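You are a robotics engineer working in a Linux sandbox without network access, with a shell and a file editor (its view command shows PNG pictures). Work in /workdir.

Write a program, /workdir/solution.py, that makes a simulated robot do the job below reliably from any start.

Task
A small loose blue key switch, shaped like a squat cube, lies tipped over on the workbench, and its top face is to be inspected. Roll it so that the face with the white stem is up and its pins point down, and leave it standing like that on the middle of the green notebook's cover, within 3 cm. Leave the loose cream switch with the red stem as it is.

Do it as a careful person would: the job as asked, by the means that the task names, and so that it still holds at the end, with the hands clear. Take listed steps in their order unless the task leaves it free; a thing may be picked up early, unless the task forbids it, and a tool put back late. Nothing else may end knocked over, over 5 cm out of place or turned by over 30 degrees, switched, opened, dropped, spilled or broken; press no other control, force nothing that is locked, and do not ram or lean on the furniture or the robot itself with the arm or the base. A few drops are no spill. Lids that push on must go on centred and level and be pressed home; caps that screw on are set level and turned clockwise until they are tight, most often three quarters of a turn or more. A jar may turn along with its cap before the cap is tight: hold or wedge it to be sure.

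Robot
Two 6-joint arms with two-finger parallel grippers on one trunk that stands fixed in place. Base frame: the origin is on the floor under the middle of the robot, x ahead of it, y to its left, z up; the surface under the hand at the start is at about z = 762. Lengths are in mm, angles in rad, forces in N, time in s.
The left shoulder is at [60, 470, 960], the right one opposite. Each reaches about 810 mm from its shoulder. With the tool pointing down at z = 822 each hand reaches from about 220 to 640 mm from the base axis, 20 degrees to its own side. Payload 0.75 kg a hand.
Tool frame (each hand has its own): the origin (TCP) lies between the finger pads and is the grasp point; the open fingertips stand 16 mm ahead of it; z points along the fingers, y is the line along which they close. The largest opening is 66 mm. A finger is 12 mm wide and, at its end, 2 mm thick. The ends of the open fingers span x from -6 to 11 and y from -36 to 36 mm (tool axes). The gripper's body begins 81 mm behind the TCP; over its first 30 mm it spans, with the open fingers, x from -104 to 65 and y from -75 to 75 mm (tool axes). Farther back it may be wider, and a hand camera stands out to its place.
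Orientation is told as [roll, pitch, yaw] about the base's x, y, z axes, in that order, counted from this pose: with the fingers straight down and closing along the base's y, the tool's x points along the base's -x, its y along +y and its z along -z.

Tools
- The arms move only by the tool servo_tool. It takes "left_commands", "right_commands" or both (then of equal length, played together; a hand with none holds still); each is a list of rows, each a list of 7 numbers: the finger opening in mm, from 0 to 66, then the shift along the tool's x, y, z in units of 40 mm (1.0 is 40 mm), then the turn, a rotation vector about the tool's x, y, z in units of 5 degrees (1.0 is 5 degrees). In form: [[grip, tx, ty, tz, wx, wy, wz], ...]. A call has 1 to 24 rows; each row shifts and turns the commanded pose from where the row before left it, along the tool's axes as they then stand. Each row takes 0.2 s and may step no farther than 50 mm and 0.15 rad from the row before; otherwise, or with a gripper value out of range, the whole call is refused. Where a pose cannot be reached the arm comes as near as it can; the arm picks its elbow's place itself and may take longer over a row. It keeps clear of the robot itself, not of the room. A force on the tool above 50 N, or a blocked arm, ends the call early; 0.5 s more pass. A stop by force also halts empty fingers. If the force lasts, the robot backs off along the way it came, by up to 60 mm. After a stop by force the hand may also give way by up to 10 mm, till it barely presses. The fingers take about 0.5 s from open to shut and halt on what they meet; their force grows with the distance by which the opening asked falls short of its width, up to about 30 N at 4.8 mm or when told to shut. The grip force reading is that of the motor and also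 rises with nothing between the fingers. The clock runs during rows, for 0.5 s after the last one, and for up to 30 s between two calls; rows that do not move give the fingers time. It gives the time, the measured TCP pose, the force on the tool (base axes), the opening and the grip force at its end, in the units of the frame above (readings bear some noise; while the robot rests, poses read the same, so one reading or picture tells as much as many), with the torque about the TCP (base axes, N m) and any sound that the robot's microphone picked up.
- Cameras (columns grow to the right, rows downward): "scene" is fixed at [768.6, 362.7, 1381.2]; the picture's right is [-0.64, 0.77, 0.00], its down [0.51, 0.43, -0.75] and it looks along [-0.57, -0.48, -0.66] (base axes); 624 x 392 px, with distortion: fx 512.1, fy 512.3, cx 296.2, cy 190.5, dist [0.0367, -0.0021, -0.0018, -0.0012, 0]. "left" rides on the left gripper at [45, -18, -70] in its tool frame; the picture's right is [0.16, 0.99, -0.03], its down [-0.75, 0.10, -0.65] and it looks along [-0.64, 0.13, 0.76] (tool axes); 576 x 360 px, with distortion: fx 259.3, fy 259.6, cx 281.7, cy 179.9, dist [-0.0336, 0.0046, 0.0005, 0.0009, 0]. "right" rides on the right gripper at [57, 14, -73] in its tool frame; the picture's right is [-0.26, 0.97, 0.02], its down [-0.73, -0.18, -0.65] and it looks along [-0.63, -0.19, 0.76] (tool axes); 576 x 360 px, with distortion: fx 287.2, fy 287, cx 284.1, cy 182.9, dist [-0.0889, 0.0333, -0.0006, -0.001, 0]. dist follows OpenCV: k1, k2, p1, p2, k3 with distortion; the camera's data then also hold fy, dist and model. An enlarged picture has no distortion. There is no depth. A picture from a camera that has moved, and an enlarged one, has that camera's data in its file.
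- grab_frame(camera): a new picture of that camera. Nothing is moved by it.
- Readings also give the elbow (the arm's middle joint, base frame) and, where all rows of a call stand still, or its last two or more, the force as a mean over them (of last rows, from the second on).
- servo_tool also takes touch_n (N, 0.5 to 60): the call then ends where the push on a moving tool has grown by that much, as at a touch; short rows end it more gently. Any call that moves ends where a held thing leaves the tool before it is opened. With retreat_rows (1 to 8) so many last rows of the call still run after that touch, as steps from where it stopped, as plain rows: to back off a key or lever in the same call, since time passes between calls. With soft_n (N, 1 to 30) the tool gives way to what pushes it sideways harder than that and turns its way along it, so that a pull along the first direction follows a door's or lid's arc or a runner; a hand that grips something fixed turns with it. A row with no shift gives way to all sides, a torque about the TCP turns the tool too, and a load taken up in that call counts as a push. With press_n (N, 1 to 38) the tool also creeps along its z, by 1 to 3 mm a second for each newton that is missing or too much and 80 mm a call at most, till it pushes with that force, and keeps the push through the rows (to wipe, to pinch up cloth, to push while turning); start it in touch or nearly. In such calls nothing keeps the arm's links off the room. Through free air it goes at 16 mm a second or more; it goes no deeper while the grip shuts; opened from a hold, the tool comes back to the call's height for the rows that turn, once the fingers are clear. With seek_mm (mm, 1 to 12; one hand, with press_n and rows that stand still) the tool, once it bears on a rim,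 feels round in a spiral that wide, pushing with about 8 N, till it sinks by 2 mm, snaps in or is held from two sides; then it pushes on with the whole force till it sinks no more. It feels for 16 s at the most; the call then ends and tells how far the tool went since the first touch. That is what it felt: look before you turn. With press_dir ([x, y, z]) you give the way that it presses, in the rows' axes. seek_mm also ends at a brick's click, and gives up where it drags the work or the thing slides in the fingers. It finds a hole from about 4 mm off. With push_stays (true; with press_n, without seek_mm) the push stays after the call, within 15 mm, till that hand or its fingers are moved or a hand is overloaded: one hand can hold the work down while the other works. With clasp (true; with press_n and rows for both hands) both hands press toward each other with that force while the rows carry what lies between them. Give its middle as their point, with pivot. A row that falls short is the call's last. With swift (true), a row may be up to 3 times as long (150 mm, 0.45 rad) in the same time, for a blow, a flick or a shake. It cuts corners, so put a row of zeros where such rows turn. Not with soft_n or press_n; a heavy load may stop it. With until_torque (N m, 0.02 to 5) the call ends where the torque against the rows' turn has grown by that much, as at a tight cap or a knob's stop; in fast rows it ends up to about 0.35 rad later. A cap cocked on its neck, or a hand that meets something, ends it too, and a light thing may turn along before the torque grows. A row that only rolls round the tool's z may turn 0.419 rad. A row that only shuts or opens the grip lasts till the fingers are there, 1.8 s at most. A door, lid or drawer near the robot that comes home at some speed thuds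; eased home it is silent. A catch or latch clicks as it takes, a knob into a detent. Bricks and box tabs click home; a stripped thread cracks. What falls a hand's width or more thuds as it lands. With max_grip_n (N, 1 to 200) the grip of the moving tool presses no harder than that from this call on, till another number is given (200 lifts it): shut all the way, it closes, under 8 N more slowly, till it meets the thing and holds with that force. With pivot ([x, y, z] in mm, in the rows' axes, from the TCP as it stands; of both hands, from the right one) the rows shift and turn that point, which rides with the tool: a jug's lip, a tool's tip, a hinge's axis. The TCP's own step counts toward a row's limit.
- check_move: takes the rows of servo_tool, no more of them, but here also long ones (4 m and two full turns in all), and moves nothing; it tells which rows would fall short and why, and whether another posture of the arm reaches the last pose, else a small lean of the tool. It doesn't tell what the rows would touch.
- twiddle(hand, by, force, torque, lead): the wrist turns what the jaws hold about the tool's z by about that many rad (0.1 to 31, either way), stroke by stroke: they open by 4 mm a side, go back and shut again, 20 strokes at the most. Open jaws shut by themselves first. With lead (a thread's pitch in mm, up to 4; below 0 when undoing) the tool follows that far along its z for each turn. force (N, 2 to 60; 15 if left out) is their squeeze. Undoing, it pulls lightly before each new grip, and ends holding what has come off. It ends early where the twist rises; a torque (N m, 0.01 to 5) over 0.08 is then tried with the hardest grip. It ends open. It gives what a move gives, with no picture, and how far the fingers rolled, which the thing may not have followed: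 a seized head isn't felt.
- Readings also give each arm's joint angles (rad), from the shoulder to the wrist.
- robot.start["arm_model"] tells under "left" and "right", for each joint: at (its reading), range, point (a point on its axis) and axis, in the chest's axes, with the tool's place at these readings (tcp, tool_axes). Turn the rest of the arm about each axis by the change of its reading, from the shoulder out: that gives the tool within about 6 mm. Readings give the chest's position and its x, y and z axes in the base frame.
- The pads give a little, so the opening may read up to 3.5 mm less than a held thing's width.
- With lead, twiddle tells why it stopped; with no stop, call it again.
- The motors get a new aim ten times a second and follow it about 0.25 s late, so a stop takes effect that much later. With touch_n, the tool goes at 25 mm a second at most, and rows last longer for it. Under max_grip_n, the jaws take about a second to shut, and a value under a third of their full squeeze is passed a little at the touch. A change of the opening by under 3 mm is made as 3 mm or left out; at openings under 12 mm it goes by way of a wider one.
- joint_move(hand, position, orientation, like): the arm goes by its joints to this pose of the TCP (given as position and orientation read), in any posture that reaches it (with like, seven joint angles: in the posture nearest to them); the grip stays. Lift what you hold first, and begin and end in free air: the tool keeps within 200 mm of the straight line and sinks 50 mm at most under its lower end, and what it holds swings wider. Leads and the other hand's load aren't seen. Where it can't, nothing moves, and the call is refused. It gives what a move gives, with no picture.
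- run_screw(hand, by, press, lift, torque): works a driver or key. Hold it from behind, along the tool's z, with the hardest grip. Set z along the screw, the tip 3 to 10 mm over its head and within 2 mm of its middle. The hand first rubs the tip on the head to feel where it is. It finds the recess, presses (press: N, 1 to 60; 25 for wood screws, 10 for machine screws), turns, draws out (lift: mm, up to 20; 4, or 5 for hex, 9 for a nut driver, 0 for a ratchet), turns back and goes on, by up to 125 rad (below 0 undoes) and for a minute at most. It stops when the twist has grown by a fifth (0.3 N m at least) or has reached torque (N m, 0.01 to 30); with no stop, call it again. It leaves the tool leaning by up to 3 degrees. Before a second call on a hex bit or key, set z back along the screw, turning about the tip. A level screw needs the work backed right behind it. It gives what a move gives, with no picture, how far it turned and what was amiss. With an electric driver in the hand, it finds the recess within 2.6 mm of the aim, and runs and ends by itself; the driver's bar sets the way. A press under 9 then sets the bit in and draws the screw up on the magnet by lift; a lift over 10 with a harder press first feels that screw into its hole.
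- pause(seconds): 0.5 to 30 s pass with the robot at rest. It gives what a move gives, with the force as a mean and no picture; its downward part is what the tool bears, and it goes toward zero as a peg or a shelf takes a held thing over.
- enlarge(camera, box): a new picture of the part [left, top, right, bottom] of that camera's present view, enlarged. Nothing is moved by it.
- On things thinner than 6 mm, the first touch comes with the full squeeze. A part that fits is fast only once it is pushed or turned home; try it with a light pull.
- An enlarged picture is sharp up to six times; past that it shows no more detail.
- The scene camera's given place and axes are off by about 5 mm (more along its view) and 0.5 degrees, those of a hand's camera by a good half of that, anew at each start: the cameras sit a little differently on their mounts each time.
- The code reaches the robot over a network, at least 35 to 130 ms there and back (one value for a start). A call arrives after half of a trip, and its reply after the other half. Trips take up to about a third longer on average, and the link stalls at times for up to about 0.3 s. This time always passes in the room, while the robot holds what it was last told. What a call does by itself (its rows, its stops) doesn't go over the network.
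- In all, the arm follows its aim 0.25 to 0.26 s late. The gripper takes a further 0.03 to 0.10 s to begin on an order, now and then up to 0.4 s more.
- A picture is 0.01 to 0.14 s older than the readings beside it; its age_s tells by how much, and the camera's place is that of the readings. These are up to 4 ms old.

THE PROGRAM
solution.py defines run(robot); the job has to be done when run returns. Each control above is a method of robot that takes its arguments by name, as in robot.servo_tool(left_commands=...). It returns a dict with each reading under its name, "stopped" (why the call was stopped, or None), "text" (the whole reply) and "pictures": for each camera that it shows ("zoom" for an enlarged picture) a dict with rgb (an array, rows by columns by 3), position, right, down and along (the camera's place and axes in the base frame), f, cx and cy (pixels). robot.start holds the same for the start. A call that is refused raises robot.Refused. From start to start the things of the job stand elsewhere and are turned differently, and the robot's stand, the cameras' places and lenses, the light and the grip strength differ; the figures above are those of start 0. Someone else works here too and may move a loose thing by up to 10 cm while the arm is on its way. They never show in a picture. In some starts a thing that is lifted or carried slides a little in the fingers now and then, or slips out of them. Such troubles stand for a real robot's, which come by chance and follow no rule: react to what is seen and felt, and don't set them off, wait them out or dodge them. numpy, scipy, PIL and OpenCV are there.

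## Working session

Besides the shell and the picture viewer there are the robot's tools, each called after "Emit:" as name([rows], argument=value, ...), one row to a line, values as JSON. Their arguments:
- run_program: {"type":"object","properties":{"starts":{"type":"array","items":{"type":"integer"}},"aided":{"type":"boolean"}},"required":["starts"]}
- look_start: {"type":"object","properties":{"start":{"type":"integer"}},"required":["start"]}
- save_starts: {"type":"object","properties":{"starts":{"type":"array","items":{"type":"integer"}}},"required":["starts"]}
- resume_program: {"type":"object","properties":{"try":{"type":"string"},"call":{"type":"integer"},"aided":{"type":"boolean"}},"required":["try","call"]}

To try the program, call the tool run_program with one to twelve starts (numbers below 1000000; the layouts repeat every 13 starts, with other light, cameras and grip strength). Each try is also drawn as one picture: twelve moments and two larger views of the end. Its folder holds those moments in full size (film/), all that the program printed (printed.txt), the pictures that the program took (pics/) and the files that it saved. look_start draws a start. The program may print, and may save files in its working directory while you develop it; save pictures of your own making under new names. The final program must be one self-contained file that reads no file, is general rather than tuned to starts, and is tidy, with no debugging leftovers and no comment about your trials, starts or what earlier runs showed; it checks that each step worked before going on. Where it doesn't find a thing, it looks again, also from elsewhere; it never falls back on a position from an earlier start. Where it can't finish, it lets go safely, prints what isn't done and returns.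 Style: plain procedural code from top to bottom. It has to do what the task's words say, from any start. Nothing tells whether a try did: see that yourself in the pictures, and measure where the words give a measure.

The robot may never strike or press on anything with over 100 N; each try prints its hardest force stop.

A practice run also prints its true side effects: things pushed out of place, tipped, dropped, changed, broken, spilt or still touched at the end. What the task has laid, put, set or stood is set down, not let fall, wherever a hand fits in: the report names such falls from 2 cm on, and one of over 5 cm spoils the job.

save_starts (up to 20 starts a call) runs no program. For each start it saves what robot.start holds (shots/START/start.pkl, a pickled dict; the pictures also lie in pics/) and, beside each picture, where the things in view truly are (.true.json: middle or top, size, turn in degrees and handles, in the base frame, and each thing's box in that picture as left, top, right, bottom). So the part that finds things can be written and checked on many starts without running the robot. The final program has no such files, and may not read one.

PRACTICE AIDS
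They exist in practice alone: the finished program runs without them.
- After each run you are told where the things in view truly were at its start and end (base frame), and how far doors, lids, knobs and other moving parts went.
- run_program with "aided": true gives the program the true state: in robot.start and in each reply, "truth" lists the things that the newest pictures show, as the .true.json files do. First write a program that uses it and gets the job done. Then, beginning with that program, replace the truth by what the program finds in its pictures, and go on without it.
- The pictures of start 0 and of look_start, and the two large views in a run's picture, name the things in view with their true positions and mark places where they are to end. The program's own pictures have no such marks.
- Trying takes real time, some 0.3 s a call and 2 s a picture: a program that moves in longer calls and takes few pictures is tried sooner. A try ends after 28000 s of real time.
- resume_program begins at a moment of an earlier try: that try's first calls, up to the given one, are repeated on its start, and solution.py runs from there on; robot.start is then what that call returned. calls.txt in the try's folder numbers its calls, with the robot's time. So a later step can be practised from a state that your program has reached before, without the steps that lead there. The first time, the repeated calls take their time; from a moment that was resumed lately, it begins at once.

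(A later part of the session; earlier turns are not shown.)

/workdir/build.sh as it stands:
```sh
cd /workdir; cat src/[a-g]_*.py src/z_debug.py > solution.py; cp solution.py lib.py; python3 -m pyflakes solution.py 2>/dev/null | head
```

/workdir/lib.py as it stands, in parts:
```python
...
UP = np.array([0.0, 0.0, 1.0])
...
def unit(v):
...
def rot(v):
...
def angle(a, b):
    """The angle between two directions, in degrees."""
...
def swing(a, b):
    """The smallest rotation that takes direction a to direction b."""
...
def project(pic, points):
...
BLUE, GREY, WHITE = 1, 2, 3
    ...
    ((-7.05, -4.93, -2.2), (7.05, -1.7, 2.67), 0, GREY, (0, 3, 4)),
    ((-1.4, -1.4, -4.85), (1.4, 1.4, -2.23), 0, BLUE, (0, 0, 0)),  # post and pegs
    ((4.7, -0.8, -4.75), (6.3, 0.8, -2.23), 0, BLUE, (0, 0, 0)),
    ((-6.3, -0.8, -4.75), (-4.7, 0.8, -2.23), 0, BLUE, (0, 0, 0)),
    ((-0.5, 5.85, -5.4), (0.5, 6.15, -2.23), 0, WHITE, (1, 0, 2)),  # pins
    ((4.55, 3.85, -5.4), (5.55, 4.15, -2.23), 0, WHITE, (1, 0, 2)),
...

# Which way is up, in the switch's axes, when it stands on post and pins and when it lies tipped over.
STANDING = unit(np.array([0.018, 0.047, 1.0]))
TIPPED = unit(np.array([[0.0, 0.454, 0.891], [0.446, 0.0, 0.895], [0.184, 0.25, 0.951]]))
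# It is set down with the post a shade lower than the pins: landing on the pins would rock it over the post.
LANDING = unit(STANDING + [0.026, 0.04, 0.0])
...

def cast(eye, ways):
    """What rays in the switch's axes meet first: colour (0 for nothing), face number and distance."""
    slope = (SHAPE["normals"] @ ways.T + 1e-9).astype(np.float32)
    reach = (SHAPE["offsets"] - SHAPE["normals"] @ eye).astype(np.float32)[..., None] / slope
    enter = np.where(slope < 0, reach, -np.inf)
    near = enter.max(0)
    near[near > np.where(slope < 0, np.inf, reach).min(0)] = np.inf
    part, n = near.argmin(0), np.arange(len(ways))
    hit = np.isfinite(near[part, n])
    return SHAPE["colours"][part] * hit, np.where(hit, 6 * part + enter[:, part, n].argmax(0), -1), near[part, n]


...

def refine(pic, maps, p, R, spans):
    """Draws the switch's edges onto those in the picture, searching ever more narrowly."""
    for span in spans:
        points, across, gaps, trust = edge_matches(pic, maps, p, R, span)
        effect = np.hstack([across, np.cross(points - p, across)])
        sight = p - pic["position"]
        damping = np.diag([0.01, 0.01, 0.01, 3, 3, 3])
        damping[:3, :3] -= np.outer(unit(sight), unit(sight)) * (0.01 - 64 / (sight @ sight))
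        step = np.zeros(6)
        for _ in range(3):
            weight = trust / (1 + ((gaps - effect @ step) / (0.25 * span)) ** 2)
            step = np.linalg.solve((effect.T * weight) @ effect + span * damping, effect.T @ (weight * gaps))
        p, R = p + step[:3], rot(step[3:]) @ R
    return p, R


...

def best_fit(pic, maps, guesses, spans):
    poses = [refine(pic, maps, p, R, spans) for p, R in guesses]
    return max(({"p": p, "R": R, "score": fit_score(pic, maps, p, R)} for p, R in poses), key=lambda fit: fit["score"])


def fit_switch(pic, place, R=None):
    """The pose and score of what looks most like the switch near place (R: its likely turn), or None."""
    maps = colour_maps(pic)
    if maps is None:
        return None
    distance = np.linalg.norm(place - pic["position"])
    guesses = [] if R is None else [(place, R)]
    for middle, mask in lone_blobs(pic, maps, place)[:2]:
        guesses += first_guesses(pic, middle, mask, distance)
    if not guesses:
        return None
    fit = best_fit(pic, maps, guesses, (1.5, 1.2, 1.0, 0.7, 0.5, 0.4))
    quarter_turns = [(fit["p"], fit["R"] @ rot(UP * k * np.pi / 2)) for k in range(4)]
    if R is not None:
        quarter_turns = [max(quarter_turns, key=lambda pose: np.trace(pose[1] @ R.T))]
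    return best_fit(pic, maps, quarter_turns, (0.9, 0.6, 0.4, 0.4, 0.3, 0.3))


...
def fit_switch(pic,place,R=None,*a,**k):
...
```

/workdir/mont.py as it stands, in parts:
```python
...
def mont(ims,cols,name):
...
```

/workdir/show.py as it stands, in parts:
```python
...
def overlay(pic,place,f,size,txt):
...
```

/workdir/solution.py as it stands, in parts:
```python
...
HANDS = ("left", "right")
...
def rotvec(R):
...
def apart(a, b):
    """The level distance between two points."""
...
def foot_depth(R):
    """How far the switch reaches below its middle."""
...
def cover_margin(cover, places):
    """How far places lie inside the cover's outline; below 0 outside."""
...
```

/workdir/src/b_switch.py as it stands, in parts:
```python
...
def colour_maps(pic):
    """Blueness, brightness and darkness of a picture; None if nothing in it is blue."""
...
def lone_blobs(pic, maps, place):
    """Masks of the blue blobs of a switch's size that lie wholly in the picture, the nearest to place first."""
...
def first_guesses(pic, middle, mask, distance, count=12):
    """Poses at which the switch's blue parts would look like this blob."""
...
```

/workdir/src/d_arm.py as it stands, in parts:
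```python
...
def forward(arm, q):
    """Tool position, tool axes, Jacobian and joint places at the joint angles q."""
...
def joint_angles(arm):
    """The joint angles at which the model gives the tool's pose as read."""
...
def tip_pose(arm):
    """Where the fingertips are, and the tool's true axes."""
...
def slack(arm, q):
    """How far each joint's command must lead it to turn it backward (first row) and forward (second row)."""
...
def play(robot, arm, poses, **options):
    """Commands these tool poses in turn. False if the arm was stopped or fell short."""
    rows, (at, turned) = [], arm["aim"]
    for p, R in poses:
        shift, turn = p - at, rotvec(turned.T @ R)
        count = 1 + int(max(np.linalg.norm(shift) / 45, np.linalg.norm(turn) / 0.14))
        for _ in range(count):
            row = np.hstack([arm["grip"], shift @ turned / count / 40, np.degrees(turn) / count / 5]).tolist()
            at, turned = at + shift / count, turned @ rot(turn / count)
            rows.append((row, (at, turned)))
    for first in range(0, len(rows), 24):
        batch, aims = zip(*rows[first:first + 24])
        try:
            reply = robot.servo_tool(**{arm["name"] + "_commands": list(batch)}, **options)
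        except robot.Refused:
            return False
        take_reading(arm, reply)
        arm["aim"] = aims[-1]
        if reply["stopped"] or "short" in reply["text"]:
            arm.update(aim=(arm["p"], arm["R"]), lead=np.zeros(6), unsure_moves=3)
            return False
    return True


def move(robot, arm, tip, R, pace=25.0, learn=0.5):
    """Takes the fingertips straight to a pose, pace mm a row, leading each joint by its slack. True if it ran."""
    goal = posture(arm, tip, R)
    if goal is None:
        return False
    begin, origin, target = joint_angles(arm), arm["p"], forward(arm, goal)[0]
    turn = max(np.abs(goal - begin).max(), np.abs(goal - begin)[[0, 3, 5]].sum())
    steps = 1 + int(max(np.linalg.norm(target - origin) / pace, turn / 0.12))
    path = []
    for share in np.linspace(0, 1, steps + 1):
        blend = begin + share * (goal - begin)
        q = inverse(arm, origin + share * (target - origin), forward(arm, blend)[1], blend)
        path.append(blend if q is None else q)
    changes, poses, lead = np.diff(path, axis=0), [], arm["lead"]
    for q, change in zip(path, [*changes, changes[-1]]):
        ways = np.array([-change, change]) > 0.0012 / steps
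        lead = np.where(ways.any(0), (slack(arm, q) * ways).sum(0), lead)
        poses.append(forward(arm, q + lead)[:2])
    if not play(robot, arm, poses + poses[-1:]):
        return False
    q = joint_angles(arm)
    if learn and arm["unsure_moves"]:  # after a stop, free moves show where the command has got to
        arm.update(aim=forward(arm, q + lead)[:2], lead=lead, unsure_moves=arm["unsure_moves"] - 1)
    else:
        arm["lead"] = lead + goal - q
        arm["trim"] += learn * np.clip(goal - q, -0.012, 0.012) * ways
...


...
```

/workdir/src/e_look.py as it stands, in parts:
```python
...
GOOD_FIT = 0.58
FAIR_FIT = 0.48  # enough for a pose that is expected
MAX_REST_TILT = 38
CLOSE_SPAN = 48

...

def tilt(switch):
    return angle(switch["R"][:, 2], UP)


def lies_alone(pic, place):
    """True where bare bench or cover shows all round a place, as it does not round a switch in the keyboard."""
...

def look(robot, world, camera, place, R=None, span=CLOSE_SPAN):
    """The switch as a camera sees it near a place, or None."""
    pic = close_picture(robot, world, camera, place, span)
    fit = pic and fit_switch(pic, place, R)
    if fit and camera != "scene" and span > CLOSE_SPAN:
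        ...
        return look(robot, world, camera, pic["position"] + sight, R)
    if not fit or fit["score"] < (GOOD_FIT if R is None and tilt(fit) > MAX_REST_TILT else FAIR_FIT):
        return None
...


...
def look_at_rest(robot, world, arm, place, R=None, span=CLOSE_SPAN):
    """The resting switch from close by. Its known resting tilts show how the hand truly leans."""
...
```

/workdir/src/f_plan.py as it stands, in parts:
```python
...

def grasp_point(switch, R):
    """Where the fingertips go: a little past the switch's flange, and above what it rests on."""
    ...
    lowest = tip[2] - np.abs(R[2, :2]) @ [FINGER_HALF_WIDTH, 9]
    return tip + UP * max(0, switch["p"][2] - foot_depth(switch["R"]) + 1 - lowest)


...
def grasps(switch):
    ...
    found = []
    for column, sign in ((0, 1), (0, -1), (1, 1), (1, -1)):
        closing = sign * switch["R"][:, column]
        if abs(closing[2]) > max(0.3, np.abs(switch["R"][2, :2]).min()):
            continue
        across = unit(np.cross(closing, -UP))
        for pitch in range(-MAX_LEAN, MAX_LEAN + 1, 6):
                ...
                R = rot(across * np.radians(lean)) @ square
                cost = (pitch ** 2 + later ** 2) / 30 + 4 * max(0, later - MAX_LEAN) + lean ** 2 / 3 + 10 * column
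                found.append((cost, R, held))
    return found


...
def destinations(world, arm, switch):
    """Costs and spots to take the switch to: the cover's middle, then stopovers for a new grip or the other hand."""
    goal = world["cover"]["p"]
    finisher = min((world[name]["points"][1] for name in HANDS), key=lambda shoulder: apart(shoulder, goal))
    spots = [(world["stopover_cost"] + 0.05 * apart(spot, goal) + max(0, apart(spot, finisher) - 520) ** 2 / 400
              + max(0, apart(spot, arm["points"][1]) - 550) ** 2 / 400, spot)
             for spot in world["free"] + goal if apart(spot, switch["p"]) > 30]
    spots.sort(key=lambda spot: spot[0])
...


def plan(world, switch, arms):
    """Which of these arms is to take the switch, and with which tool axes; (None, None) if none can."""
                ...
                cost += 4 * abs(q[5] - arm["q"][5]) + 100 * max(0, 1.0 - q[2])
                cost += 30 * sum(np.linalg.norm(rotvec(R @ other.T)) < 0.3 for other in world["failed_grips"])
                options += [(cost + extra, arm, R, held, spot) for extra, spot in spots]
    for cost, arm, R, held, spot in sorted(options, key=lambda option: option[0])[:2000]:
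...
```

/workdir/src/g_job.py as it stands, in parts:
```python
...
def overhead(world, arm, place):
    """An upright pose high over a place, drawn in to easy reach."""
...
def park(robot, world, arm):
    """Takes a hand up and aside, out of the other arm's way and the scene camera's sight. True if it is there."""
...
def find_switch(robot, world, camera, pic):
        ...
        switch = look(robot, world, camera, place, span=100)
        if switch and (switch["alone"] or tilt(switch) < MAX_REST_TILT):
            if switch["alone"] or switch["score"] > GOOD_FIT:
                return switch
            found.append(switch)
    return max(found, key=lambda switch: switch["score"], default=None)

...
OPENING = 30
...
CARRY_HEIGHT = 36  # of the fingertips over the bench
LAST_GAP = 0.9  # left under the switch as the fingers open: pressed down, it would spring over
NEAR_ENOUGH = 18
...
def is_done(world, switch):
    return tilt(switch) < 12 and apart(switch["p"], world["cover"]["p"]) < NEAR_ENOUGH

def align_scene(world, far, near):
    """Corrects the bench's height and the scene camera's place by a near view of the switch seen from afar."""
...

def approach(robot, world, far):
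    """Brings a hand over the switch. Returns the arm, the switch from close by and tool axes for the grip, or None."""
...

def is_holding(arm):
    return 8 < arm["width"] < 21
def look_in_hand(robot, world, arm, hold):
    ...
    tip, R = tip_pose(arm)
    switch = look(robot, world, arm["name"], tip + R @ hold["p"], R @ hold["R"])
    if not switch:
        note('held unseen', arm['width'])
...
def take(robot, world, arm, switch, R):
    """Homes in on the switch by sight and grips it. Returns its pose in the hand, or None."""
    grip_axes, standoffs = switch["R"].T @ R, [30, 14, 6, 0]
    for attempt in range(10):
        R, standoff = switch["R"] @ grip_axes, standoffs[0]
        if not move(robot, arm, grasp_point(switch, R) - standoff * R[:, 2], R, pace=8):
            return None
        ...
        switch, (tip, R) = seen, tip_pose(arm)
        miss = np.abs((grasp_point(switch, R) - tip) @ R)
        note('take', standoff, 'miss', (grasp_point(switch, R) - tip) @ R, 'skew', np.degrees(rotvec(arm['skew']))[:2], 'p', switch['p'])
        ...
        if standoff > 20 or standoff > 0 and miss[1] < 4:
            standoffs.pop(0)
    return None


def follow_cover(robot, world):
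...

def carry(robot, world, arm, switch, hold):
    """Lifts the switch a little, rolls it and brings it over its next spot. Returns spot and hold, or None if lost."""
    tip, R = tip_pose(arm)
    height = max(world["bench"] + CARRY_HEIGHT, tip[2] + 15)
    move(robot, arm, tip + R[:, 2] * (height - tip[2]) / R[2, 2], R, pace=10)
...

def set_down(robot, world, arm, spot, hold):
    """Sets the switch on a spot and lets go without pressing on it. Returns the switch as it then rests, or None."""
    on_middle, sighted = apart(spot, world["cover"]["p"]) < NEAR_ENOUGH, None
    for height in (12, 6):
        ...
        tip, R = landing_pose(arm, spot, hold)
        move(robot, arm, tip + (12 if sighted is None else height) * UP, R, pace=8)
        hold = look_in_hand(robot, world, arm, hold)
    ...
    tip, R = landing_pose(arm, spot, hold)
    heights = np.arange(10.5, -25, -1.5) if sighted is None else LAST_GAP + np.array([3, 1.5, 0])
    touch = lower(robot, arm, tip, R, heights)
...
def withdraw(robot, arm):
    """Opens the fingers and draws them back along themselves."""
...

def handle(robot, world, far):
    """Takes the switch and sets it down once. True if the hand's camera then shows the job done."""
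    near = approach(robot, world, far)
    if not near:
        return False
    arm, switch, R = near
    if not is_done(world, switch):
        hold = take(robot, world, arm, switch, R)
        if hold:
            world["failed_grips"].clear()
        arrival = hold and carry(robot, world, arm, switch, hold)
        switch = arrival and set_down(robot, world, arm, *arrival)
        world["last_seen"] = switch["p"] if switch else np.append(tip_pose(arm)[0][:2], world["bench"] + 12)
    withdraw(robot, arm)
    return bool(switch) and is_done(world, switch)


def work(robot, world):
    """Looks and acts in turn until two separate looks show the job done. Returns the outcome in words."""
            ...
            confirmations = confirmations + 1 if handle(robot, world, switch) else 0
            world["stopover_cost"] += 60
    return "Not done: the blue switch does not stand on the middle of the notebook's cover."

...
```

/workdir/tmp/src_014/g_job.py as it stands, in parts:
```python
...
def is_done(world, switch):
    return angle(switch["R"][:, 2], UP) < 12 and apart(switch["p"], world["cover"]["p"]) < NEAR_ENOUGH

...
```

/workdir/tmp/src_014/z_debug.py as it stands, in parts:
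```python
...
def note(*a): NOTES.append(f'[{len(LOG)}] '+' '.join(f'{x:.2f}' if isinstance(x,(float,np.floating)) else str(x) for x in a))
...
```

```bash
cd /workdir && export OMP_NUM_THREADS=1 && cp lib.py tmp/lib_old.py && python3 - <<'E'
def sub(f,a,b):
    s=open('src/'+f).read(); assert s.count(a)==1,(f,a,s.count(a)); open('src/'+f,'w').write(s.replace(a,b))
sub('b_switch.py','''    ((-1.4, -1.4, -4.85), (1.4, 1.4, -2.23), 0, BLUE, (0, 0, 0)),  # post and pegs
    ((4.7, -0.8, -4.75), (6.3, 0.8, -2.23), 0, BLUE, (0, 0, 0)),
    ((-6.3, -0.8, -4.75), (-4.7, 0.8, -2.23), 0, BLUE, (0, 0, 0)),
''','''    ((-2.7, -6.2, -2.26), (2.7, -3.4, -2.0), 0, GREY, (4, 2, 0)),  # window
    ((-1.4, -1.4, -4.85), (1.4, 1.4, -2.23), 0, BLUE, (1, 1, 2)),  # post and pegs
    ((4.7, -0.8, -4.75), (6.3, 0.8, -2.23), 0, BLUE, (0, 0, 1)),
    ((-6.3, -0.8, -4.75), (-4.7, 0.8, -2.23), 0, BLUE, (0, 0, 1)),
''')
sub('b_switch.py','''# Which way is up, in the switch's axes, when it stands on post and pins and when it lies tipped over.
''','''# Which way is up, in the switch's axes, when it stands on post and pins, lies on an edge, or lies on its side or head.
''')
sub('b_switch.py','''# It is set down with''','''OVERTURNED = unit(np.array([[0, 0.988, 0.15], [0, -0.988, 0.15], [0.996, 0, 0.092], [-0.996, 0, 0.092], [0.9, 0, -0.44],
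                            [-0.9, 0, -0.44], [0, 0.6, -0.8], [0, -0.705, -0.71], [0, 0, -1]]))
# It is set down with''')
sub('b_switch.py','''def cast(eye, ways):''','''def is_overturned(R):
    return angle(R[:, 2], UP) > 40


def cast(eye, ways):''')
sub('b_switch.py','''def refine(pic, maps, p, R, spans):
    """Draws the switch's edges onto those in the picture, searching ever more narrowly."""
''','''def refine(pic, maps, p, R, spans, tilt_damping):
    """Draws the switch's edges onto those in the picture, searching ever more narrowly."""
''')
sub('b_switch.py','[0.01, 0.01, 0.01, 3, 3, 3]','[0.01, 0.01, 0.01, tilt_damping, tilt_damping, 3]')
sub('b_switch.py','''def best_fit(pic, maps, guesses, spans):
    poses = [refine(pic, maps, p, R, spans) for p, R in guesses]
''','''def best_fit(pic, maps, guesses, spans, tilt_damping=3):
    poses = [refine(pic, maps, p, R, spans, tilt_damping) for p, R in guesses]
''')
sub('b_switch.py','def fit_switch(pic, place, R=None):','def fit_switch(pic, place, R, resting):')
sub('b_switch.py','''    return best_fit(pic, maps, quarter_turns, (0.9, 0.6, 0.4, 0.4, 0.3, 0.3))
''','''    fit = best_fit(pic, maps, quarter_turns, (0.9, 0.6, 0.4, 0.4, 0.3, 0.3))
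    if not resting or not is_overturned(fit["R"]):
        return fit
    # From the side or below the tilt shows poorly, so the tilts at which it can rest are preferred.
    turns = [R] if R is not None else [fit["R"] @ rot(UP * k * np.pi / 2) for k in range(4)]
    rests = sorted(product(turns, OVERTURNED), key=lambda option: angle(option[0] @ option[1], UP))[:2 * len(turns) - 1]
    guesses = [(fit["p"], swing(turned @ rest, UP) @ turned) for turned, rest in rests]
    level = best_fit(pic, maps, guesses, (2.0, 1.5, 1.2, 0.9, 0.6, 0.4, 0.3, 0.3), tilt_damping=1e7)
    return level if level["score"] > fit["score"] - 0.15 else fit
''')
E
sh build.sh; cat > t7.py <<'E'
import pickle,glob,sys,numpy as np,cv2,lib as V
from show import overlay
from mont import mont
cv2.setNumThreads(1)
S=[]
for d in sorted(glob.glob('runs/015_start3*')):
    LOG,FITS,st=pickle.load(open(d+'/log.pkl','rb'))
    for n,pic,place,R,f in FITS:
        T=LOG[n-1][2].get('truth') or []
        T=T.get('things',T) if isinstance(T,dict) else T
        t=[t for t in T if t['name']=='spare low key switch']
        cam=LOG[n-1][1]['camera']
        if t and round(t[0]['tilt']) in (81,82,116,143,180) and f and np.linalg.norm(V.project(pic,f['p'])-V.project(pic,np.array(t[0]['centre'])))<150 and (cam=='scene' or pic['f']/np.linalg.norm(place-pic['position'])>4.5):
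            S.append((d[14:],n,cam,pic,place,f,t[0]))
S=S[::3]; out=[]; ims=[]
for run,n,cam,pic,place,f,t in S:
    g=V._fit(pic,place,None,True)
    if not g: print('none',run,n); continue
    tl=lambda f:V.angle(f['R'][:,2],V.UP)
    out.append((t['tilt'],tl(f),tl(g),f['score'],g['score'],cam=='scene'))
    if abs(tl(g)-t['tilt'])>5 or g['score']<0.6:
        print(run,n,cam,'true',t['tilt'],'old %.0f %.2f new %.0f %.2f'%(tl(f),f['score'],tl(g),g['score'])); ims.append(overlay(pic,place,g,200,f'{run} {n}'))
out=np.array(out); print(len(out),'bad old',(abs(out[:,1]-out[:,0])>9).sum(),'bad new',(abs(out[:,2]-out[:,0])>9).sum(),'scores',np.percentile(out[:,3],[5,50]),np.percentile(out[:,4],[5,50]))
mont(ims[:16],8,'tmp/a.png')
E
python3 t7.py
```

```text
302 34 scene true 143 old 135 0.55 new 135 0.55
302 41 scene true 143 old 142 0.55 new 135 0.55
302 46 scene true 143 old 140 0.56 new 135 0.55
302 50 scene true 143 old 142 0.55 new 135 0.55
302 63 scene true 143 old 133 0.55 new 135 0.55
302 88 right true 143 old 138 0.75 new 135 0.68
302 94 right true 143 old 138 0.68 new 135 0.63
302 103 right true 143 old 144 0.63 new 135 0.61
302 112 right true 143 old 145 0.63 new 135 0.62
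302 122 scene true 143 old 134 0.55 new 135 0.54
302 130 scene true 143 old 142 0.55 new 135 0.55
302 134 scene true 143 old 142 0.55 new 135 0.55
302 139 scene true 143 old 142 0.56 new 135 0.55
302 166 left true 143 old 87 0.52 new 81 0.45
302 177 left true 143 old 140 0.76 new 135 0.67
302 191 left true 143 old 137 0.76 new 135 0.72
302 197 left true 143 old 138 0.71 new 135 0.68
302 205 left true 143 old 173 0.57 new 135 0.60
302 248 right true 82 old 85 0.70 new 81 0.57
302 256 right true 82 old 85 0.63 new 81 0.57
305 75 right true 116 old 138 0.60 new 135 0.46
305 144 right true 116 old 129 0.59 new 135 0.46
310 369 right true 82 old 105 0.69 new 105 0.67
310 390 right true 82 old 84 0.53 new 135 0.29
310 398 right true 82 old 85 0.54 new 135 0.27
311 45 right true 116 old 132 0.68 new 132 0.68
311 62 right true 116 old 134 0.66 new 134 0.66
311 79 right true 116 old 136 0.64 new 135 0.52
311 129 left true 116 old 154 0.51 new 154 0.51
79 bad old 14 bad new 10 scores [0.5 0.7] [0.5 0.7]
```

View /workdir/tmp/a.png

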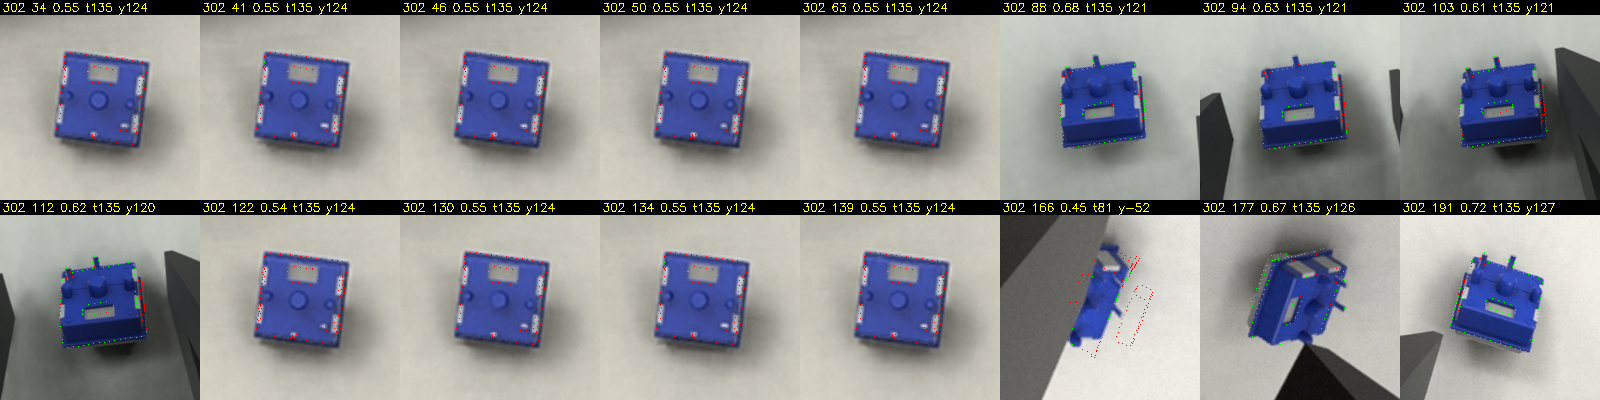

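```bash
cd /workdir && export OMP_NUM_THREADS=1 && sed -i 's/\[0, -0.705, -0.71\]/[0, -0.6, -0.8]/' src/b_switch.py && sh build.sh && python3 - <<'E'
s=open('t7.py').read()
s=s.replace("            S.append((d[14:],n,cam,pic,place,f,t[0]))","            if cam=='scene': prior=f['R'],t[0]\n            if abs(prior[1]['yaw']-t[0]['yaw'])<6 and abs(prior[1]['tilt']-t[0]['tilt'])<3 and not (cam=='scene' and '302' in d and 41<n<170): S.append((d[14:],n,cam,pic,place,f,t[0],None if cam=='scene' else prior[0]))")
s=s.replace("for run,n,cam,pic,place,f,t in S","for run,n,cam,pic,place,f,t,R in S").replace("V._fit(pic,place,None,True)","V._fit(pic,place,R,True)").replace("S[::3]","S[::2]").replace("g['score']<0.6","g['score']<0.52")
open('t7.py','w').write(s)
E
python3 t7.py
```

```text
302 88 right true 143 old 138 0.75 new 137 0.62
302 92 right true 143 old 138 0.70 new 138 0.57
302 168 left true 143 old 94 0.47 new 94 0.50
305 45 right true 116 old 139 0.60 new 139 0.60
305 60 right true 116 old 133 0.59 new 134 0.57
305 75 right true 116 old 138 0.60 new 138 0.59
305 90 right true 116 old 135 0.58 new 135 0.57
305 115 right true 116 old 130 0.67 new 130 0.66
305 129 right true 116 old 139 0.60 new 139 0.60
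305 144 right true 116 old 129 0.59 new 128 0.57
305 159 right true 116 old 137 0.56 new 137 0.56
310 393 right true 82 old 84 0.49 new 81 0.51
311 47 right true 116 old 135 0.67 new 135 0.66
311 60 right true 116 old 130 0.71 new 136 0.73
311 64 right true 116 old 136 0.64 new 136 0.63
311 77 right true 116 old 140 0.72 new 133 0.66
311 86 right true 116 old 134 0.53 new 134 0.53
311 100 right true 116 old 140 0.72 new 134 0.67
98 bad old 19 bad new 15 scores [0.5 0.7] [0.5 0.7]
```

View /workdir/tmp/a.png

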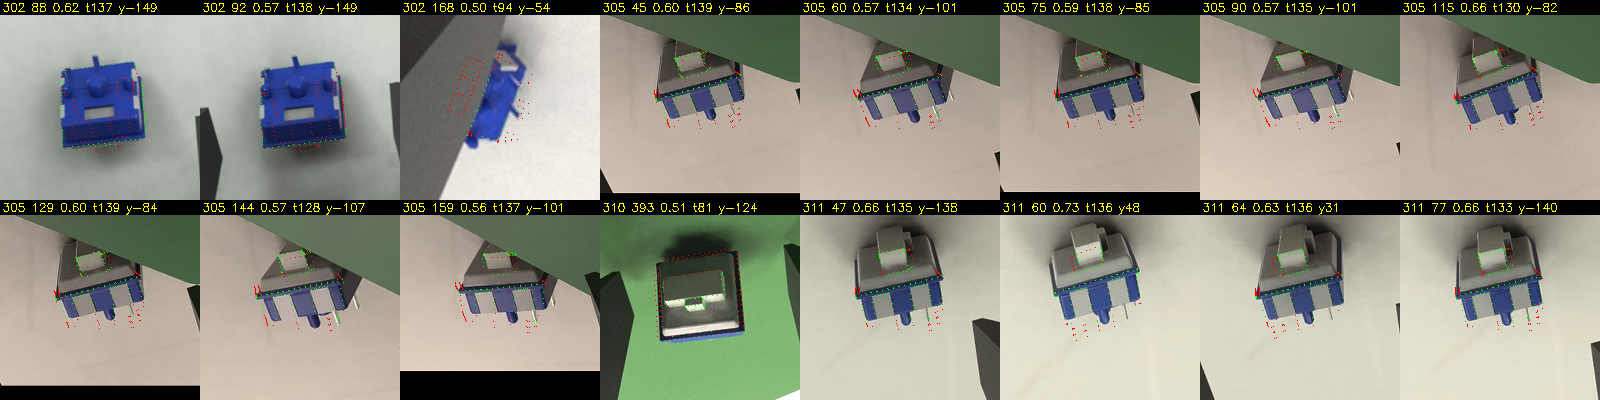

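```bash
cd /workdir && export OMP_NUM_THREADS=1 && python3 - <<'E'
def sub(f,a,b):
    s=open('src/'+f).read(); assert s.count(a)==1,(f,a,s.count(a)); open('src/'+f,'w').write(s.replace(a,b))
s=open('src/b_switch.py').read()
s=s[:s.index('def fit_switch(')]+'''def fit_overturned(pic, maps, fit, turns):
    """From the side or below the tilt shows poorly: prefers a tilt at which the switch can rest, if that fits too."""
    options = sorted(product(turns, OVERTURNED), key=lambda option: angle(option[0] @ option[1], UP))
    to_near_face, guesses = 7 * unit(pic["position"] - fit["p"]), []
    for R, rest in options[:3 * len(turns)]:
        level = swing(R @ rest, UP)
        guesses.append((fit["p"] + to_near_face - level @ to_near_face, level @ R))
    rested = best_fit(pic, maps, guesses, (1.5, 1.2, 1.0, 0.7, 0.5, 0.4, 0.3, 0.3), tilt_damping=1e7)
    return rested if rested["score"] > fit["score"] - 0.15 else fit


def fit_switch(pic, place, R, resting):
    """The pose and score of what looks most like the switch near place (R: its likely turn, or None), or None."""
    maps = colour_maps(pic)
    if maps is None:
        return None
    distance = np.linalg.norm(place - pic["position"])
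    guesses = [] if R is None else [(place, R)]
    for middle, mask in lone_blobs(pic, maps, place)[:2]:
        guesses += first_guesses(pic, middle, mask, distance)
    if not guesses:
        return None
    fit = best_fit(pic, maps, guesses, (1.5, 1.2, 1.0, 0.7, 0.5, 0.4))
    turns = quarter_turns(fit["R"], R)
    fit = best_fit(pic, maps, [(fit["p"], turned) for turned in turns], (0.9, 0.6, 0.4, 0.4, 0.3, 0.3))
    if resting and is_overturned(fit["R"]):
        return fit_overturned(pic, maps, fit, quarter_turns(fit["R"], R))
    return fit
'''
s=s.replace('def fit_overturned(','''def quarter_turns(R, like):
    """The four turns about the stem that look much the same; or, given a likely turn, the one nearest to it."""
    turns = [R @ rot(UP * k * np.pi / 2) for k in range(4)]
    return turns if like is None else [max(turns, key=lambda turned: np.trace(turned @ like.T))]


def fit_overturned(''')
open('src/b_switch.py','w').write(s)
s=open('t7.py').read()
s=s.replace("    g=V._fit(pic,place,R,True)\n","    g=V._fit(pic,place,R if len(sys.argv)>1 and run!='302' else None,True)\n")
open('t7.py','w').write(s)
E
sh build.sh; (python3 t7.py > tmp/o1.txt & python3 t7.py prior > tmp/o2.txt; wait); cat tmp/o1.txt tmp/o2.txt
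```

```text
302 168 left true 143 old 94 0.47 new 81 0.46
305 159 right true 116 old 137 0.56 new 116 0.51
310 388 right true 82 old 83 0.59 new 143 0.40
310 393 right true 82 old 84 0.49 new 23 0.39
310 398 right true 82 old 85 0.54 new 136 0.39
98 bad old 19 bad new 4 scores [0.5 0.7] [0.5 0.7]
302 168 left true 143 old 94 0.47 new 81 0.46
305 159 right true 116 old 137 0.56 new 116 0.51
310 393 right true 82 old 84 0.49 new 81 0.51
98 bad old 19 bad new 1 scores [0.5 0.7] [0.5 0.7]
```

```bash
cd /workdir && export OMP_NUM_THREADS=1 && python3 - <<'E'
def sub(f,a,b,n=1):
    s=open('src/'+f).read(); assert s.count(a)==n,(f,a,s.count(a)); open('src/'+f,'w').write(s.replace(a,b))
# arm
sub('d_arm.py','''            arm.update(aim=(arm["p"], arm["R"]), lead=np.zeros(6), unsure_moves=3)
''','''            lead = slack(arm, arm["q"]).mean(0)
            arm.update(aim=forward(arm, joint_angles(arm) + lead)[:2], lead=lead, unsure_moves=3)
''')
sub('d_arm.py','''    if learn and arm["unsure_moves"]:''','''    note('short', 1000 * (goal - q), 'trim', 1000 * arm['trim'].ravel()) if learn and np.abs(goal - q).max() > 0.012 else None
    if learn and arm["unsure_moves"]:''')
# look
sub('e_look.py','MAX_REST_TILT = 38\n','')
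sub('e_look.py','''def tilt(switch):
    return angle(switch["R"][:, 2], UP)


''','')
sub('e_look.py','def look(robot, world, camera, place, R=None, span=CLOSE_SPAN):','def look(robot, world, camera, place, R=None, span=CLOSE_SPAN, resting=True):')
sub('e_look.py','fit_switch(pic, place, R)','fit_switch(pic, place, R, resting)')
sub('e_look.py','(GOOD_FIT if R is None and tilt(fit) > MAX_REST_TILT else FAIR_FIT)','FAIR_FIT')
sub('e_look.py','FAIR_FIT = 0.48  # enough for a pose that is expected','FAIR_FIT = 0.48')
sub('g_job.py','''        if switch and (switch["alone"] or tilt(switch) < MAX_REST_TILT):
            if switch["alone"] or switch["score"] > GOOD_FIT:
                return switch
            found.append(switch)
''','''        signs = sum([switch["alone"], switch["score"] > GOOD_FIT, not is_overturned(switch["R"])]) if switch else 0
        if signs > 1:
            return switch
        if signs and (switch["alone"] and switch["score"] > 0.52 or not is_overturned(switch["R"])):
            found.append(switch)
''')
sub('g_job.py','return tilt(switch) < 12 and','return angle(switch["R"][:, 2], UP) < 12 and')
# plan
sub('f_plan.py','def grasp_point(switch, R):','def grasp_point(switch, R, clearance=1.0):')
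sub('f_plan.py','foot_depth(switch["R"]) + 1 - lowest)','foot_depth(switch["R"]) + clearance - lowest)')
sub('f_plan.py','''    for column, sign in ((0, 1), (0, -1), (1, 1), (1, -1)):
        closing = sign * switch["R"][:, column]
        if abs(closing[2]) > max(0.3, np.abs(switch["R"][2, :2]).min()):
            continue
''','''    for (column, awkward), sign in product(enumerate((0, 10, 400)), (1, -1)):
        closing = sign * switch["R"][:, column]
        if abs(closing[2]) > 0.65:
            continue
        awkward += 1000 * max(0, abs(closing[2]) - 0.3)
        if switch["R"][2, 2] < -0.95 and column == 0:  # rolled over the stem's long edge, it would fall back
            awkward += 60
''')
sub('f_plan.py','+ lean ** 2 / 3 + 10 * column\n                found.append((cost, R, held))','+ lean ** 2 / 3\n                found.append((cost + awkward, R, held))')
sub('f_plan.py','(pitch ** 2 + later ** 2) / 30 + 4 * max','(pitch ** 2 + min(later, 40) ** 2) / 30 + 4 * max')
sub('f_plan.py','''    goal = world["cover"]["p"]
    finisher''','''    goal = world["cover"]["p"]
    if is_overturned(switch["R"]):  # one roll cannot right it
        spots = sorted(world["free"] + goal, key=lambda spot: apart(spot, switch["p"]) + 0.3 * apart(spot, goal))
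        return [(0.2 * apart(spot, switch["p"]), spot) for spot in spots[:4] + spots[4:64:6]]
    finisher''')
sub('f_plan.py','''def plan(world''','''def overlap_with_cover(cover, switch, R):
    """How far the open fingers would reach over the notebook when they take a switch that lies beside it."""
    if cover_margin(cover, switch["p"]) > 0:
        return 0
    fingers = grasp_point(switch, R) + np.array(list(product((-5, 5), (-17, 17), (0, -10)))) @ R.T
    return max(0, cover_margin(cover, fingers).max())


def plan(world''')
sub('f_plan.py','''                options += [(cost + extra''','''                cost += 30 * overlap_with_cover(world["cover"], switch, R)
                options += [(cost + extra''')
sub('f_plan.py','cost += 30 * sum(np.linalg.norm(rotvec(R @ other.T)) < 0.3 for other in world["failed_grips"])','cost += 40 * sum(R[:, 1] @ other[:, 1] > 0.8 for other in world["failed_grips"]) ** 2')
# job
s=open('src/g_job.py').read()
a,b=s.index('def approach('),s.index('def is_holding(')
s=s[:a]+'''def approach(robot, world, arm, far, R):
    """Brings a hand over the switch. Returns the switch from close by and tool axes for the grip, or None."""
    arm["grip"], switch = OPENING, far
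    move(robot, arm, *overhead(world, arm, far["p"]), pace=35)
    for standoff, span in ((75, 130), (35, CLOSE_SPAN)):
        if not move(robot, arm, switch["p"] - standoff * R[:, 2], R):
            return None
        switch = look_at_rest(robot, world, arm, switch["p"], far["R"] if is_overturned(far["R"]) else None, span)
        R = switch and plan(world, switch, [arm])[1]
        if R is None:
            return None
        note('near', switch['p'], 'tilt', angle(switch['R'][:, 2], UP), 'yaw', np.degrees(np.arctan2(switch['R'][1, 0], switch['R'][0, 0])), 'score', switch['score'], 'skew', np.degrees(rotvec(arm['skew'])))
    align_scene(world, far, switch)
    world["last_seen"], world["handled"] = switch["p"], True
    return switch, R


'''+s[b:]
a,b=s.index('def handle('),s.index('def work(')
s=s[:a]+'''def handle(robot, world, far):
    """Takes the switch and sets it down once. True if the hand's camera then shows the job done."""
    arm, R = plan(world, far, [world[name] for name in HANDS])
    if not arm or not all(park(robot, world, world[name]) for name in HANDS if name != arm["name"]):
        return False
    switch, R = approach(robot, world, arm, far, R) or (None, R)
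    hold = switch and not is_done(world, switch) and take(robot, world, arm, switch, R)
    world["failed_grips"] = [] if hold else world["failed_grips"] + [R]
    if hold:
        margin = ROLL_MARGIN * is_overturned(switch["R"])
        arrival = carry(robot, world, arm, switch, hold, margin)
        switch = arrival and set_down(robot, world, arm, *arrival, margin)
        world["last_seen"] = switch["p"] if switch else np.append(tip_pose(arm)[0][:2], world["bench"] + 12)
    withdraw(robot, arm)
    return bool(switch) and is_done(world, switch)


'''+s[b:]
open('src/g_job.py','w').write(s)
sub('g_job.py','LAST_GAP = 0.9','ROLL_MARGIN = 12  # more room after a wide roll, which shifts the hand\'s true height against its reading\nLAST_GAP = 0.9')
sub('g_job.py','''[30, 14, 6, 0]
''','''[30, 14, 6, 0]
    clearance = 2.0 if is_overturned(switch["R"]) else 1.0
''')
sub('g_job.py','if not move(robot, arm, grasp_point(switch, R) -','if not move(robot, arm, grasp_point(switch, R, clearance) -')
sub('g_job.py','(grasp_point(switch, R) - tip)','(grasp_point(switch, R, clearance) - tip)',2)
sub('g_job.py','''            standoffs.pop(0)
''','''            standoffs.pop(0)
        if standoff == 0:  # a fingertip may have met the ground
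            clearance = min(3.0, clearance + 0.7)
''')
sub('g_job.py','''    switch = look(robot, world, arm["name"], tip + R @ hold["p"], R @ hold["R"])
''','''    if angle(hold["R"][:, 2], -UP) > 75:  # it is only to be rolled part of the way
        return hold
    switch = look(robot, world, arm["name"], tip + R @ hold["p"], R @ hold["R"], resting=False)
''')
sub('g_job.py','def carry(robot, world, arm, switch, hold):','def carry(robot, world, arm, switch, hold, margin):')
sub('g_job.py','tip[2] + 15)','tip[2] + 15 + margin)')
sub('g_job.py','def set_down(robot, world, arm, spot, hold):','def set_down(robot, world, arm, spot, hold, margin):')
sub('g_job.py','on_middle, sighted = apart(spot, world["cover"]["p"]) < NEAR_ENOUGH, None','on_middle, sighted = apart(spot, world["cover"]["p"]) < NEAR_ENOUGH and not margin, None')
sub('g_job.py','(12 if sighted is None else height)','(12 + margin if sighted is None else height)')
sub('g_job.py','np.arange(10.5, -25, -1.5)','np.arange(10.5 + margin, -25, -1.5)')
sub('g_job.py','''            world["stopover_cost"] += 60
''','''            world["stopover_cost"] += 60
''')
E
sh build.sh; cat src/[a-g]_*.py src/y_inject.py src/z_debug.py > solution.py; grep -E " held " runs/013_start16/notes.txt | sed -e 's/  */ /g'
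```

```text
[21] held [1.2 1.8 2. ] up [ 3.7 40.8] w 14.20 score 0.55 view 71.96
[23] held [0.2 2. 3.5] up [ 2.9 42.7] w 14.20 score 0.55 view 75.57
[26] held [-0.8 0.4 -1.6] up [ 0.7 -21.8] w 14.20 score 0.77 view 45.24
[29] held [-0.9 0.7 -0.9] up [0.8 2.2] w 14.20 score 0.74 view 47.03
[33] held [-0.7 0.6 -1.3] up [0.5 0. ] w 14.20 score 0.75 view 46.92
[36] held [-0.5 0.4 -1.7] up [-0.3 -0.5] w 14.20 score 0.75 view 46.72
```

Emit:
run_program(starts=[302,305,310,311], aided=true)

```text
start 302: the program ran to its end; ended at 526 s after 434 calls; force stops 0; side effects: none; picture: runs/017_start302/film.png
truly, at the start (base frame, mm): spare low key switch middle [376.0, 219.0, 757.0], turned -16.0 degrees; notebook middle [396.0, -26.0, 759.0], turned 62.0 degrees; key stem middle [376.0, 219.0, 764.0], slid to -0.0 (shut 0.0, open 3.0); key stem middle [421.0, 185.0, 768.0], slid to -0.0 (shut 0.0, open 4.0); spare key switch middle [421.0, 185.0, 760.0], turned -97.0 degrees; alcohol bottle cap middle [511.0, 422.0, 871.0], turned -125.0 degrees; alcohol bottle middle [511.0, 422.0, 814.0], turned -125.0 degrees; row four number one low key switch middle [616.0, 7.0, 768.0], turned 83.0 degrees; row four number two low key switch middle [618.0, 26.0, 768.0], turned 83.0 degrees; row four number three low key switch middle [620.0, 44.0, 768.0], turned 83.0 degrees; row three number one key switch middle [635.0, 14.0, 766.0], turned 83.0 degrees; row four number four low key switch middle [622.0, 62.0, 768.0], turned 83.0 degrees; row three number two key switch middle [638.0, 42.0, 766.0], turned 83.0 degrees; row four number five low key switch middle [624.0, 80.0, 768.0], turned 83.0 degrees; row two number one key switch middle [653.0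, 7.0, 766.0], turned 83.0 degrees; row three number three key switch middle [640.0, 60.0, 766.0], turned 83.0 degrees
truly, at the end (base frame, mm): spare low key switch middle [389.0, -16.0, 771.0], turned 43.0 degrees; notebook middle [395.0, -25.0, 759.0], turned 62.0 degrees; alcohol bottle cap middle [511.0, 422.0, 871.0], turned -125.0 degrees; alcohol bottle middle [511.0, 422.0, 814.0], turned -125.0 degrees; spare key switch middle [421.0, 185.0, 760.0], turned -97.0 degrees; black test lead middle [661.0, -392.0, 760.0]
truly, parts that move: key stem slides from 0 (shut) to 3 (open) mm: -0 at the start, -0 to 0.2 on the way, -0 at the end; key stem slides from 0 (shut) to 4 (open) mm: -0 at the start, -0 to -0 on the way, -0 at the end; row four number three key stem slides from 0 (shut) to 3 (open) mm: -0 at the start, -0 to -0 on the way, -0 at the end; row four number four key stem slides from 0 (shut) to 3 (open) mm: -0 at the start, -0 to -0 on the way, -0 at the end; row four number five key stem slides from 0 (shut) to 3 (open) mm: -0 at the start, -0 to -0 on the way, -0 at the end
The blue switch stands, stem up, on the middle of the notebook's cover.

start 305: the program ran to its end; ended at 792 s after 618 calls; force stops 0; side effects: none; picture: runs/017_start305/film.png
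truly, at the start (base frame, mm): spare low key switch middle [457.0, -152.0, 764.0], turned 70.0 degrees; notebook middle [401.0, -441.0, 765.0], turned -32.0 degrees; key stem middle [460.0, -153.0, 769.0], slid to -0.0 (shut 0.0, open 3.0); spare key switch middle [466.0, 147.0, 766.0], turned -141.0 degrees; alcohol bottle cap middle [424.0, -686.0, 877.0], turned -162.0 degrees; row four number one low key switch middle [604.0, 10.0, 774.0], turned 48.0 degrees; alcohol bottle middle [424.0, -686.0, 820.0], turned -162.0 degrees; row four number two low key switch middle [616.0, 24.0, 774.0], turned 48.0 degrees; row three number one key switch middle [624.0, 5.0, 772.0], turned 48.0 degrees; row four number three low key switch middle [629.0, 37.0, 774.0], turned 48.0 degrees; row two number one key switch middle [635.0, -11.0, 772.0], turned 48.0 degrees; row three number two key switch middle [642.0, 25.0, 772.0], turned 48.0 degrees; row one number one key switch middle [645.0, -27.0, 773.0], turned 48.0 degrees; row four number four low key switch middle [641.0, 51.0, 774.0], turned 48.0 degrees; row two number two key switch middle [650.0, 6.0, 772.0], turned 48.0 degrees; row one number two key switch middle [657.0, -13.0, 773.0], turned 48.0 degrees
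truly, at the end (base frame, mm): spare low key switch middle [473.0, -399.0, 780.0], turned -29.0 degrees; notebook middle [400.0, -441.0, 765.0], turned -32.0 degrees; alcohol bottle cap middle [424.0, -686.0, 877.0], turned -162.0 degrees; alcohol bottle middle [424.0, -686.0, 820.0], turned -162.0 degrees; spare key switch middle [466.0, 147.0, 766.0], turned -141.0 degrees; red test lead middle [647.0, -560.0, 766.0]
truly, parts that move: key stem slides from 0 (shut) to 3 (open) mm: -0 at the start, -0 to -0 on the way, -0 at the end; multimeter dial turns from 0 (shut) to 120 (open) degrees: 0 at the start, 0 to 0 on the way, 0 at the end
Not done: the blue switch does not stand on the middle of the notebook's cover.

start 310: the program ran to its end; ended at 425 s after 312 calls; force stops 1, the hardest at 50 N; side effects: notebook was pushed out of place; spare low was lifted, not slid; picture: runs/017_start310/film.png
truly, at the start (base frame, mm): spare low key switch middle [394.0, -27.0, 759.0], turned 31.0 degrees; notebook middle [456.0, -298.0, 760.0], turned 21.0 degrees; alcohol bottle cap middle [404.0, -552.0, 872.0], turned 136.0 degrees; alcohol bottle middle [404.0, -552.0, 815.0], turned 136.0 degrees; key stem middle [396.0, -29.0, 765.0], slid to -0.0 (shut 0.0, open 3.0); black test lead middle [651.0, -385.0, 761.0]; spare key switch middle [483.0, 191.0, 761.0], turned -48.0 degrees; red test lead middle [685.0, -530.0, 761.0]; row four number one low key switch middle [623.0, 73.0, 769.0], turned 32.0 degrees; row three number one key switch middle [641.0, 63.0, 768.0], turned 32.0 degrees; row four number two low key switch middle [639.0, 83.0, 769.0], turned 32.0 degrees
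truly, at the end (base frame, mm): spare low key switch middle [417.0, -20.0, 762.0], turned -95.0 degrees; notebook middle [470.0, -137.0, 760.0], turned -5.0 degrees; alcohol bottle cap middle [404.0, -552.0, 872.0], turned 136.0 degrees; alcohol bottle middle [404.0, -552.0, 815.0], turned 136.0 degrees; spare key switch middle [483.0, 191.0, 761.0], turned -48.0 degrees; black test lead middle [651.0, -385.0, 761.0]
truly, parts that move: key stem slides from 0 (shut) to 3 (open) mm: -0 at the start, -0 to -0 on the way, -0 at the end; row four number one key stem slides from 0 (shut) to 3 (open) mm: -0 at the start, -0 to -0 on the way, -0 at the end
Not done: the blue switch does not stand on the middle of the notebook's cover.

start 311: the program ran to its end; ended at 678 s after 480 calls; force stops 0; side effects: spare low was lifted, not slid; picture: runs/017_start311/film.png
truly, at the start (base frame, mm): spare low key switch middle [301.0, 138.0, 767.0], turned -16.0 degrees; notebook middle [374.0, -109.0, 768.0], turned 88.0 degrees; key stem middle [394.0, 173.0, 778.0], slid to -0.0 (shut 0.0, open 4.0); spare key switch middle [394.0, 173.0, 769.0], turned -34.0 degrees; key stem middle [300.0, 135.0, 773.0], slid to -0.0 (shut 0.0, open 3.0); row four number five low key switch middle [603.0, 94.0, 777.0], turned 48.0 degrees; row four number six low key switch middle [615.0, 108.0, 777.0], turned 48.0 degrees; row four number seven low key switch middle [627.0, 121.0, 777.0], turned 48.0 degrees; row three number four key switch middle [617.0, 82.0, 776.0], turned 48.0 degrees; row two number one key switch middle [584.0, 18.0, 776.0], turned 48.0 degrees; row three number five key switch middle [629.0, 95.0, 776.0], turned 48.0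 degrees; row four number eight low key switch middle [640.0, 135.0, 777.0], turned 48.0 degrees; row three number six key switch middle [641.0, 109.0, 776.0], turned 48.0 degrees; keyboard middle [642.0, 96.0, 777.0], turned 48.0 degrees; soldering iron middle [661.0, 120.0, 791.0], turned -80.0 degrees; row four number nine low key switch middle [652.0, 148.0, 777.0], turned 48.0 degrees
truly, at the end (base frame, mm): spare low key switch middle [460.0, -25.0, 770.0], turned -6.0 degrees; notebook middle [373.0, -113.0, 768.0], turned 86.0 degrees; alcohol bottle cap middle [532.0, -441.0, 880.0], turned -97.0 degrees; alcohol bottle middle [532.0, -441.0, 823.0], turned -97.0 degrees; key stem middle [394.0, 173.0, 778.0], slid to -0.0 (shut 0.0, open 4.0); spare key switch middle [394.0, 173.0, 769.0], turned -34.0 degrees; soldering iron cord middle [596.0, 544.0, 767.0]; red test lead middle [655.0, -551.0, 769.0]; iron stand middle [663.0, 444.0, 786.0], turned -87.0 degrees
truly, parts that move: key stem slides from 0 (shut) to 4 (open) mm: -0 at the start, -0 to -0 on the way, -0 at the end; key stem slides from 0 (shut) to 3 (open) mm: -0 at the start, -0 to -0 on the way, -0 at the end; row four number one key stem slides from 0 (shut) to 3 (open) mm: -0 at the start, -0 to -0 on the way, -0 at the end; far left key stem as seen from the blue row slides from 0 (shut) to 4 (open) mm: -0 at the start, -0 to -0 on the way, -0 at the end; row two number one key stem slides from 0 (shut) to 4 (open) mm: -0 at the start, -0 to -0 on the way, -0 at the end
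Not done: the blue switch does not stand on the middle of the notebook's cover.
```

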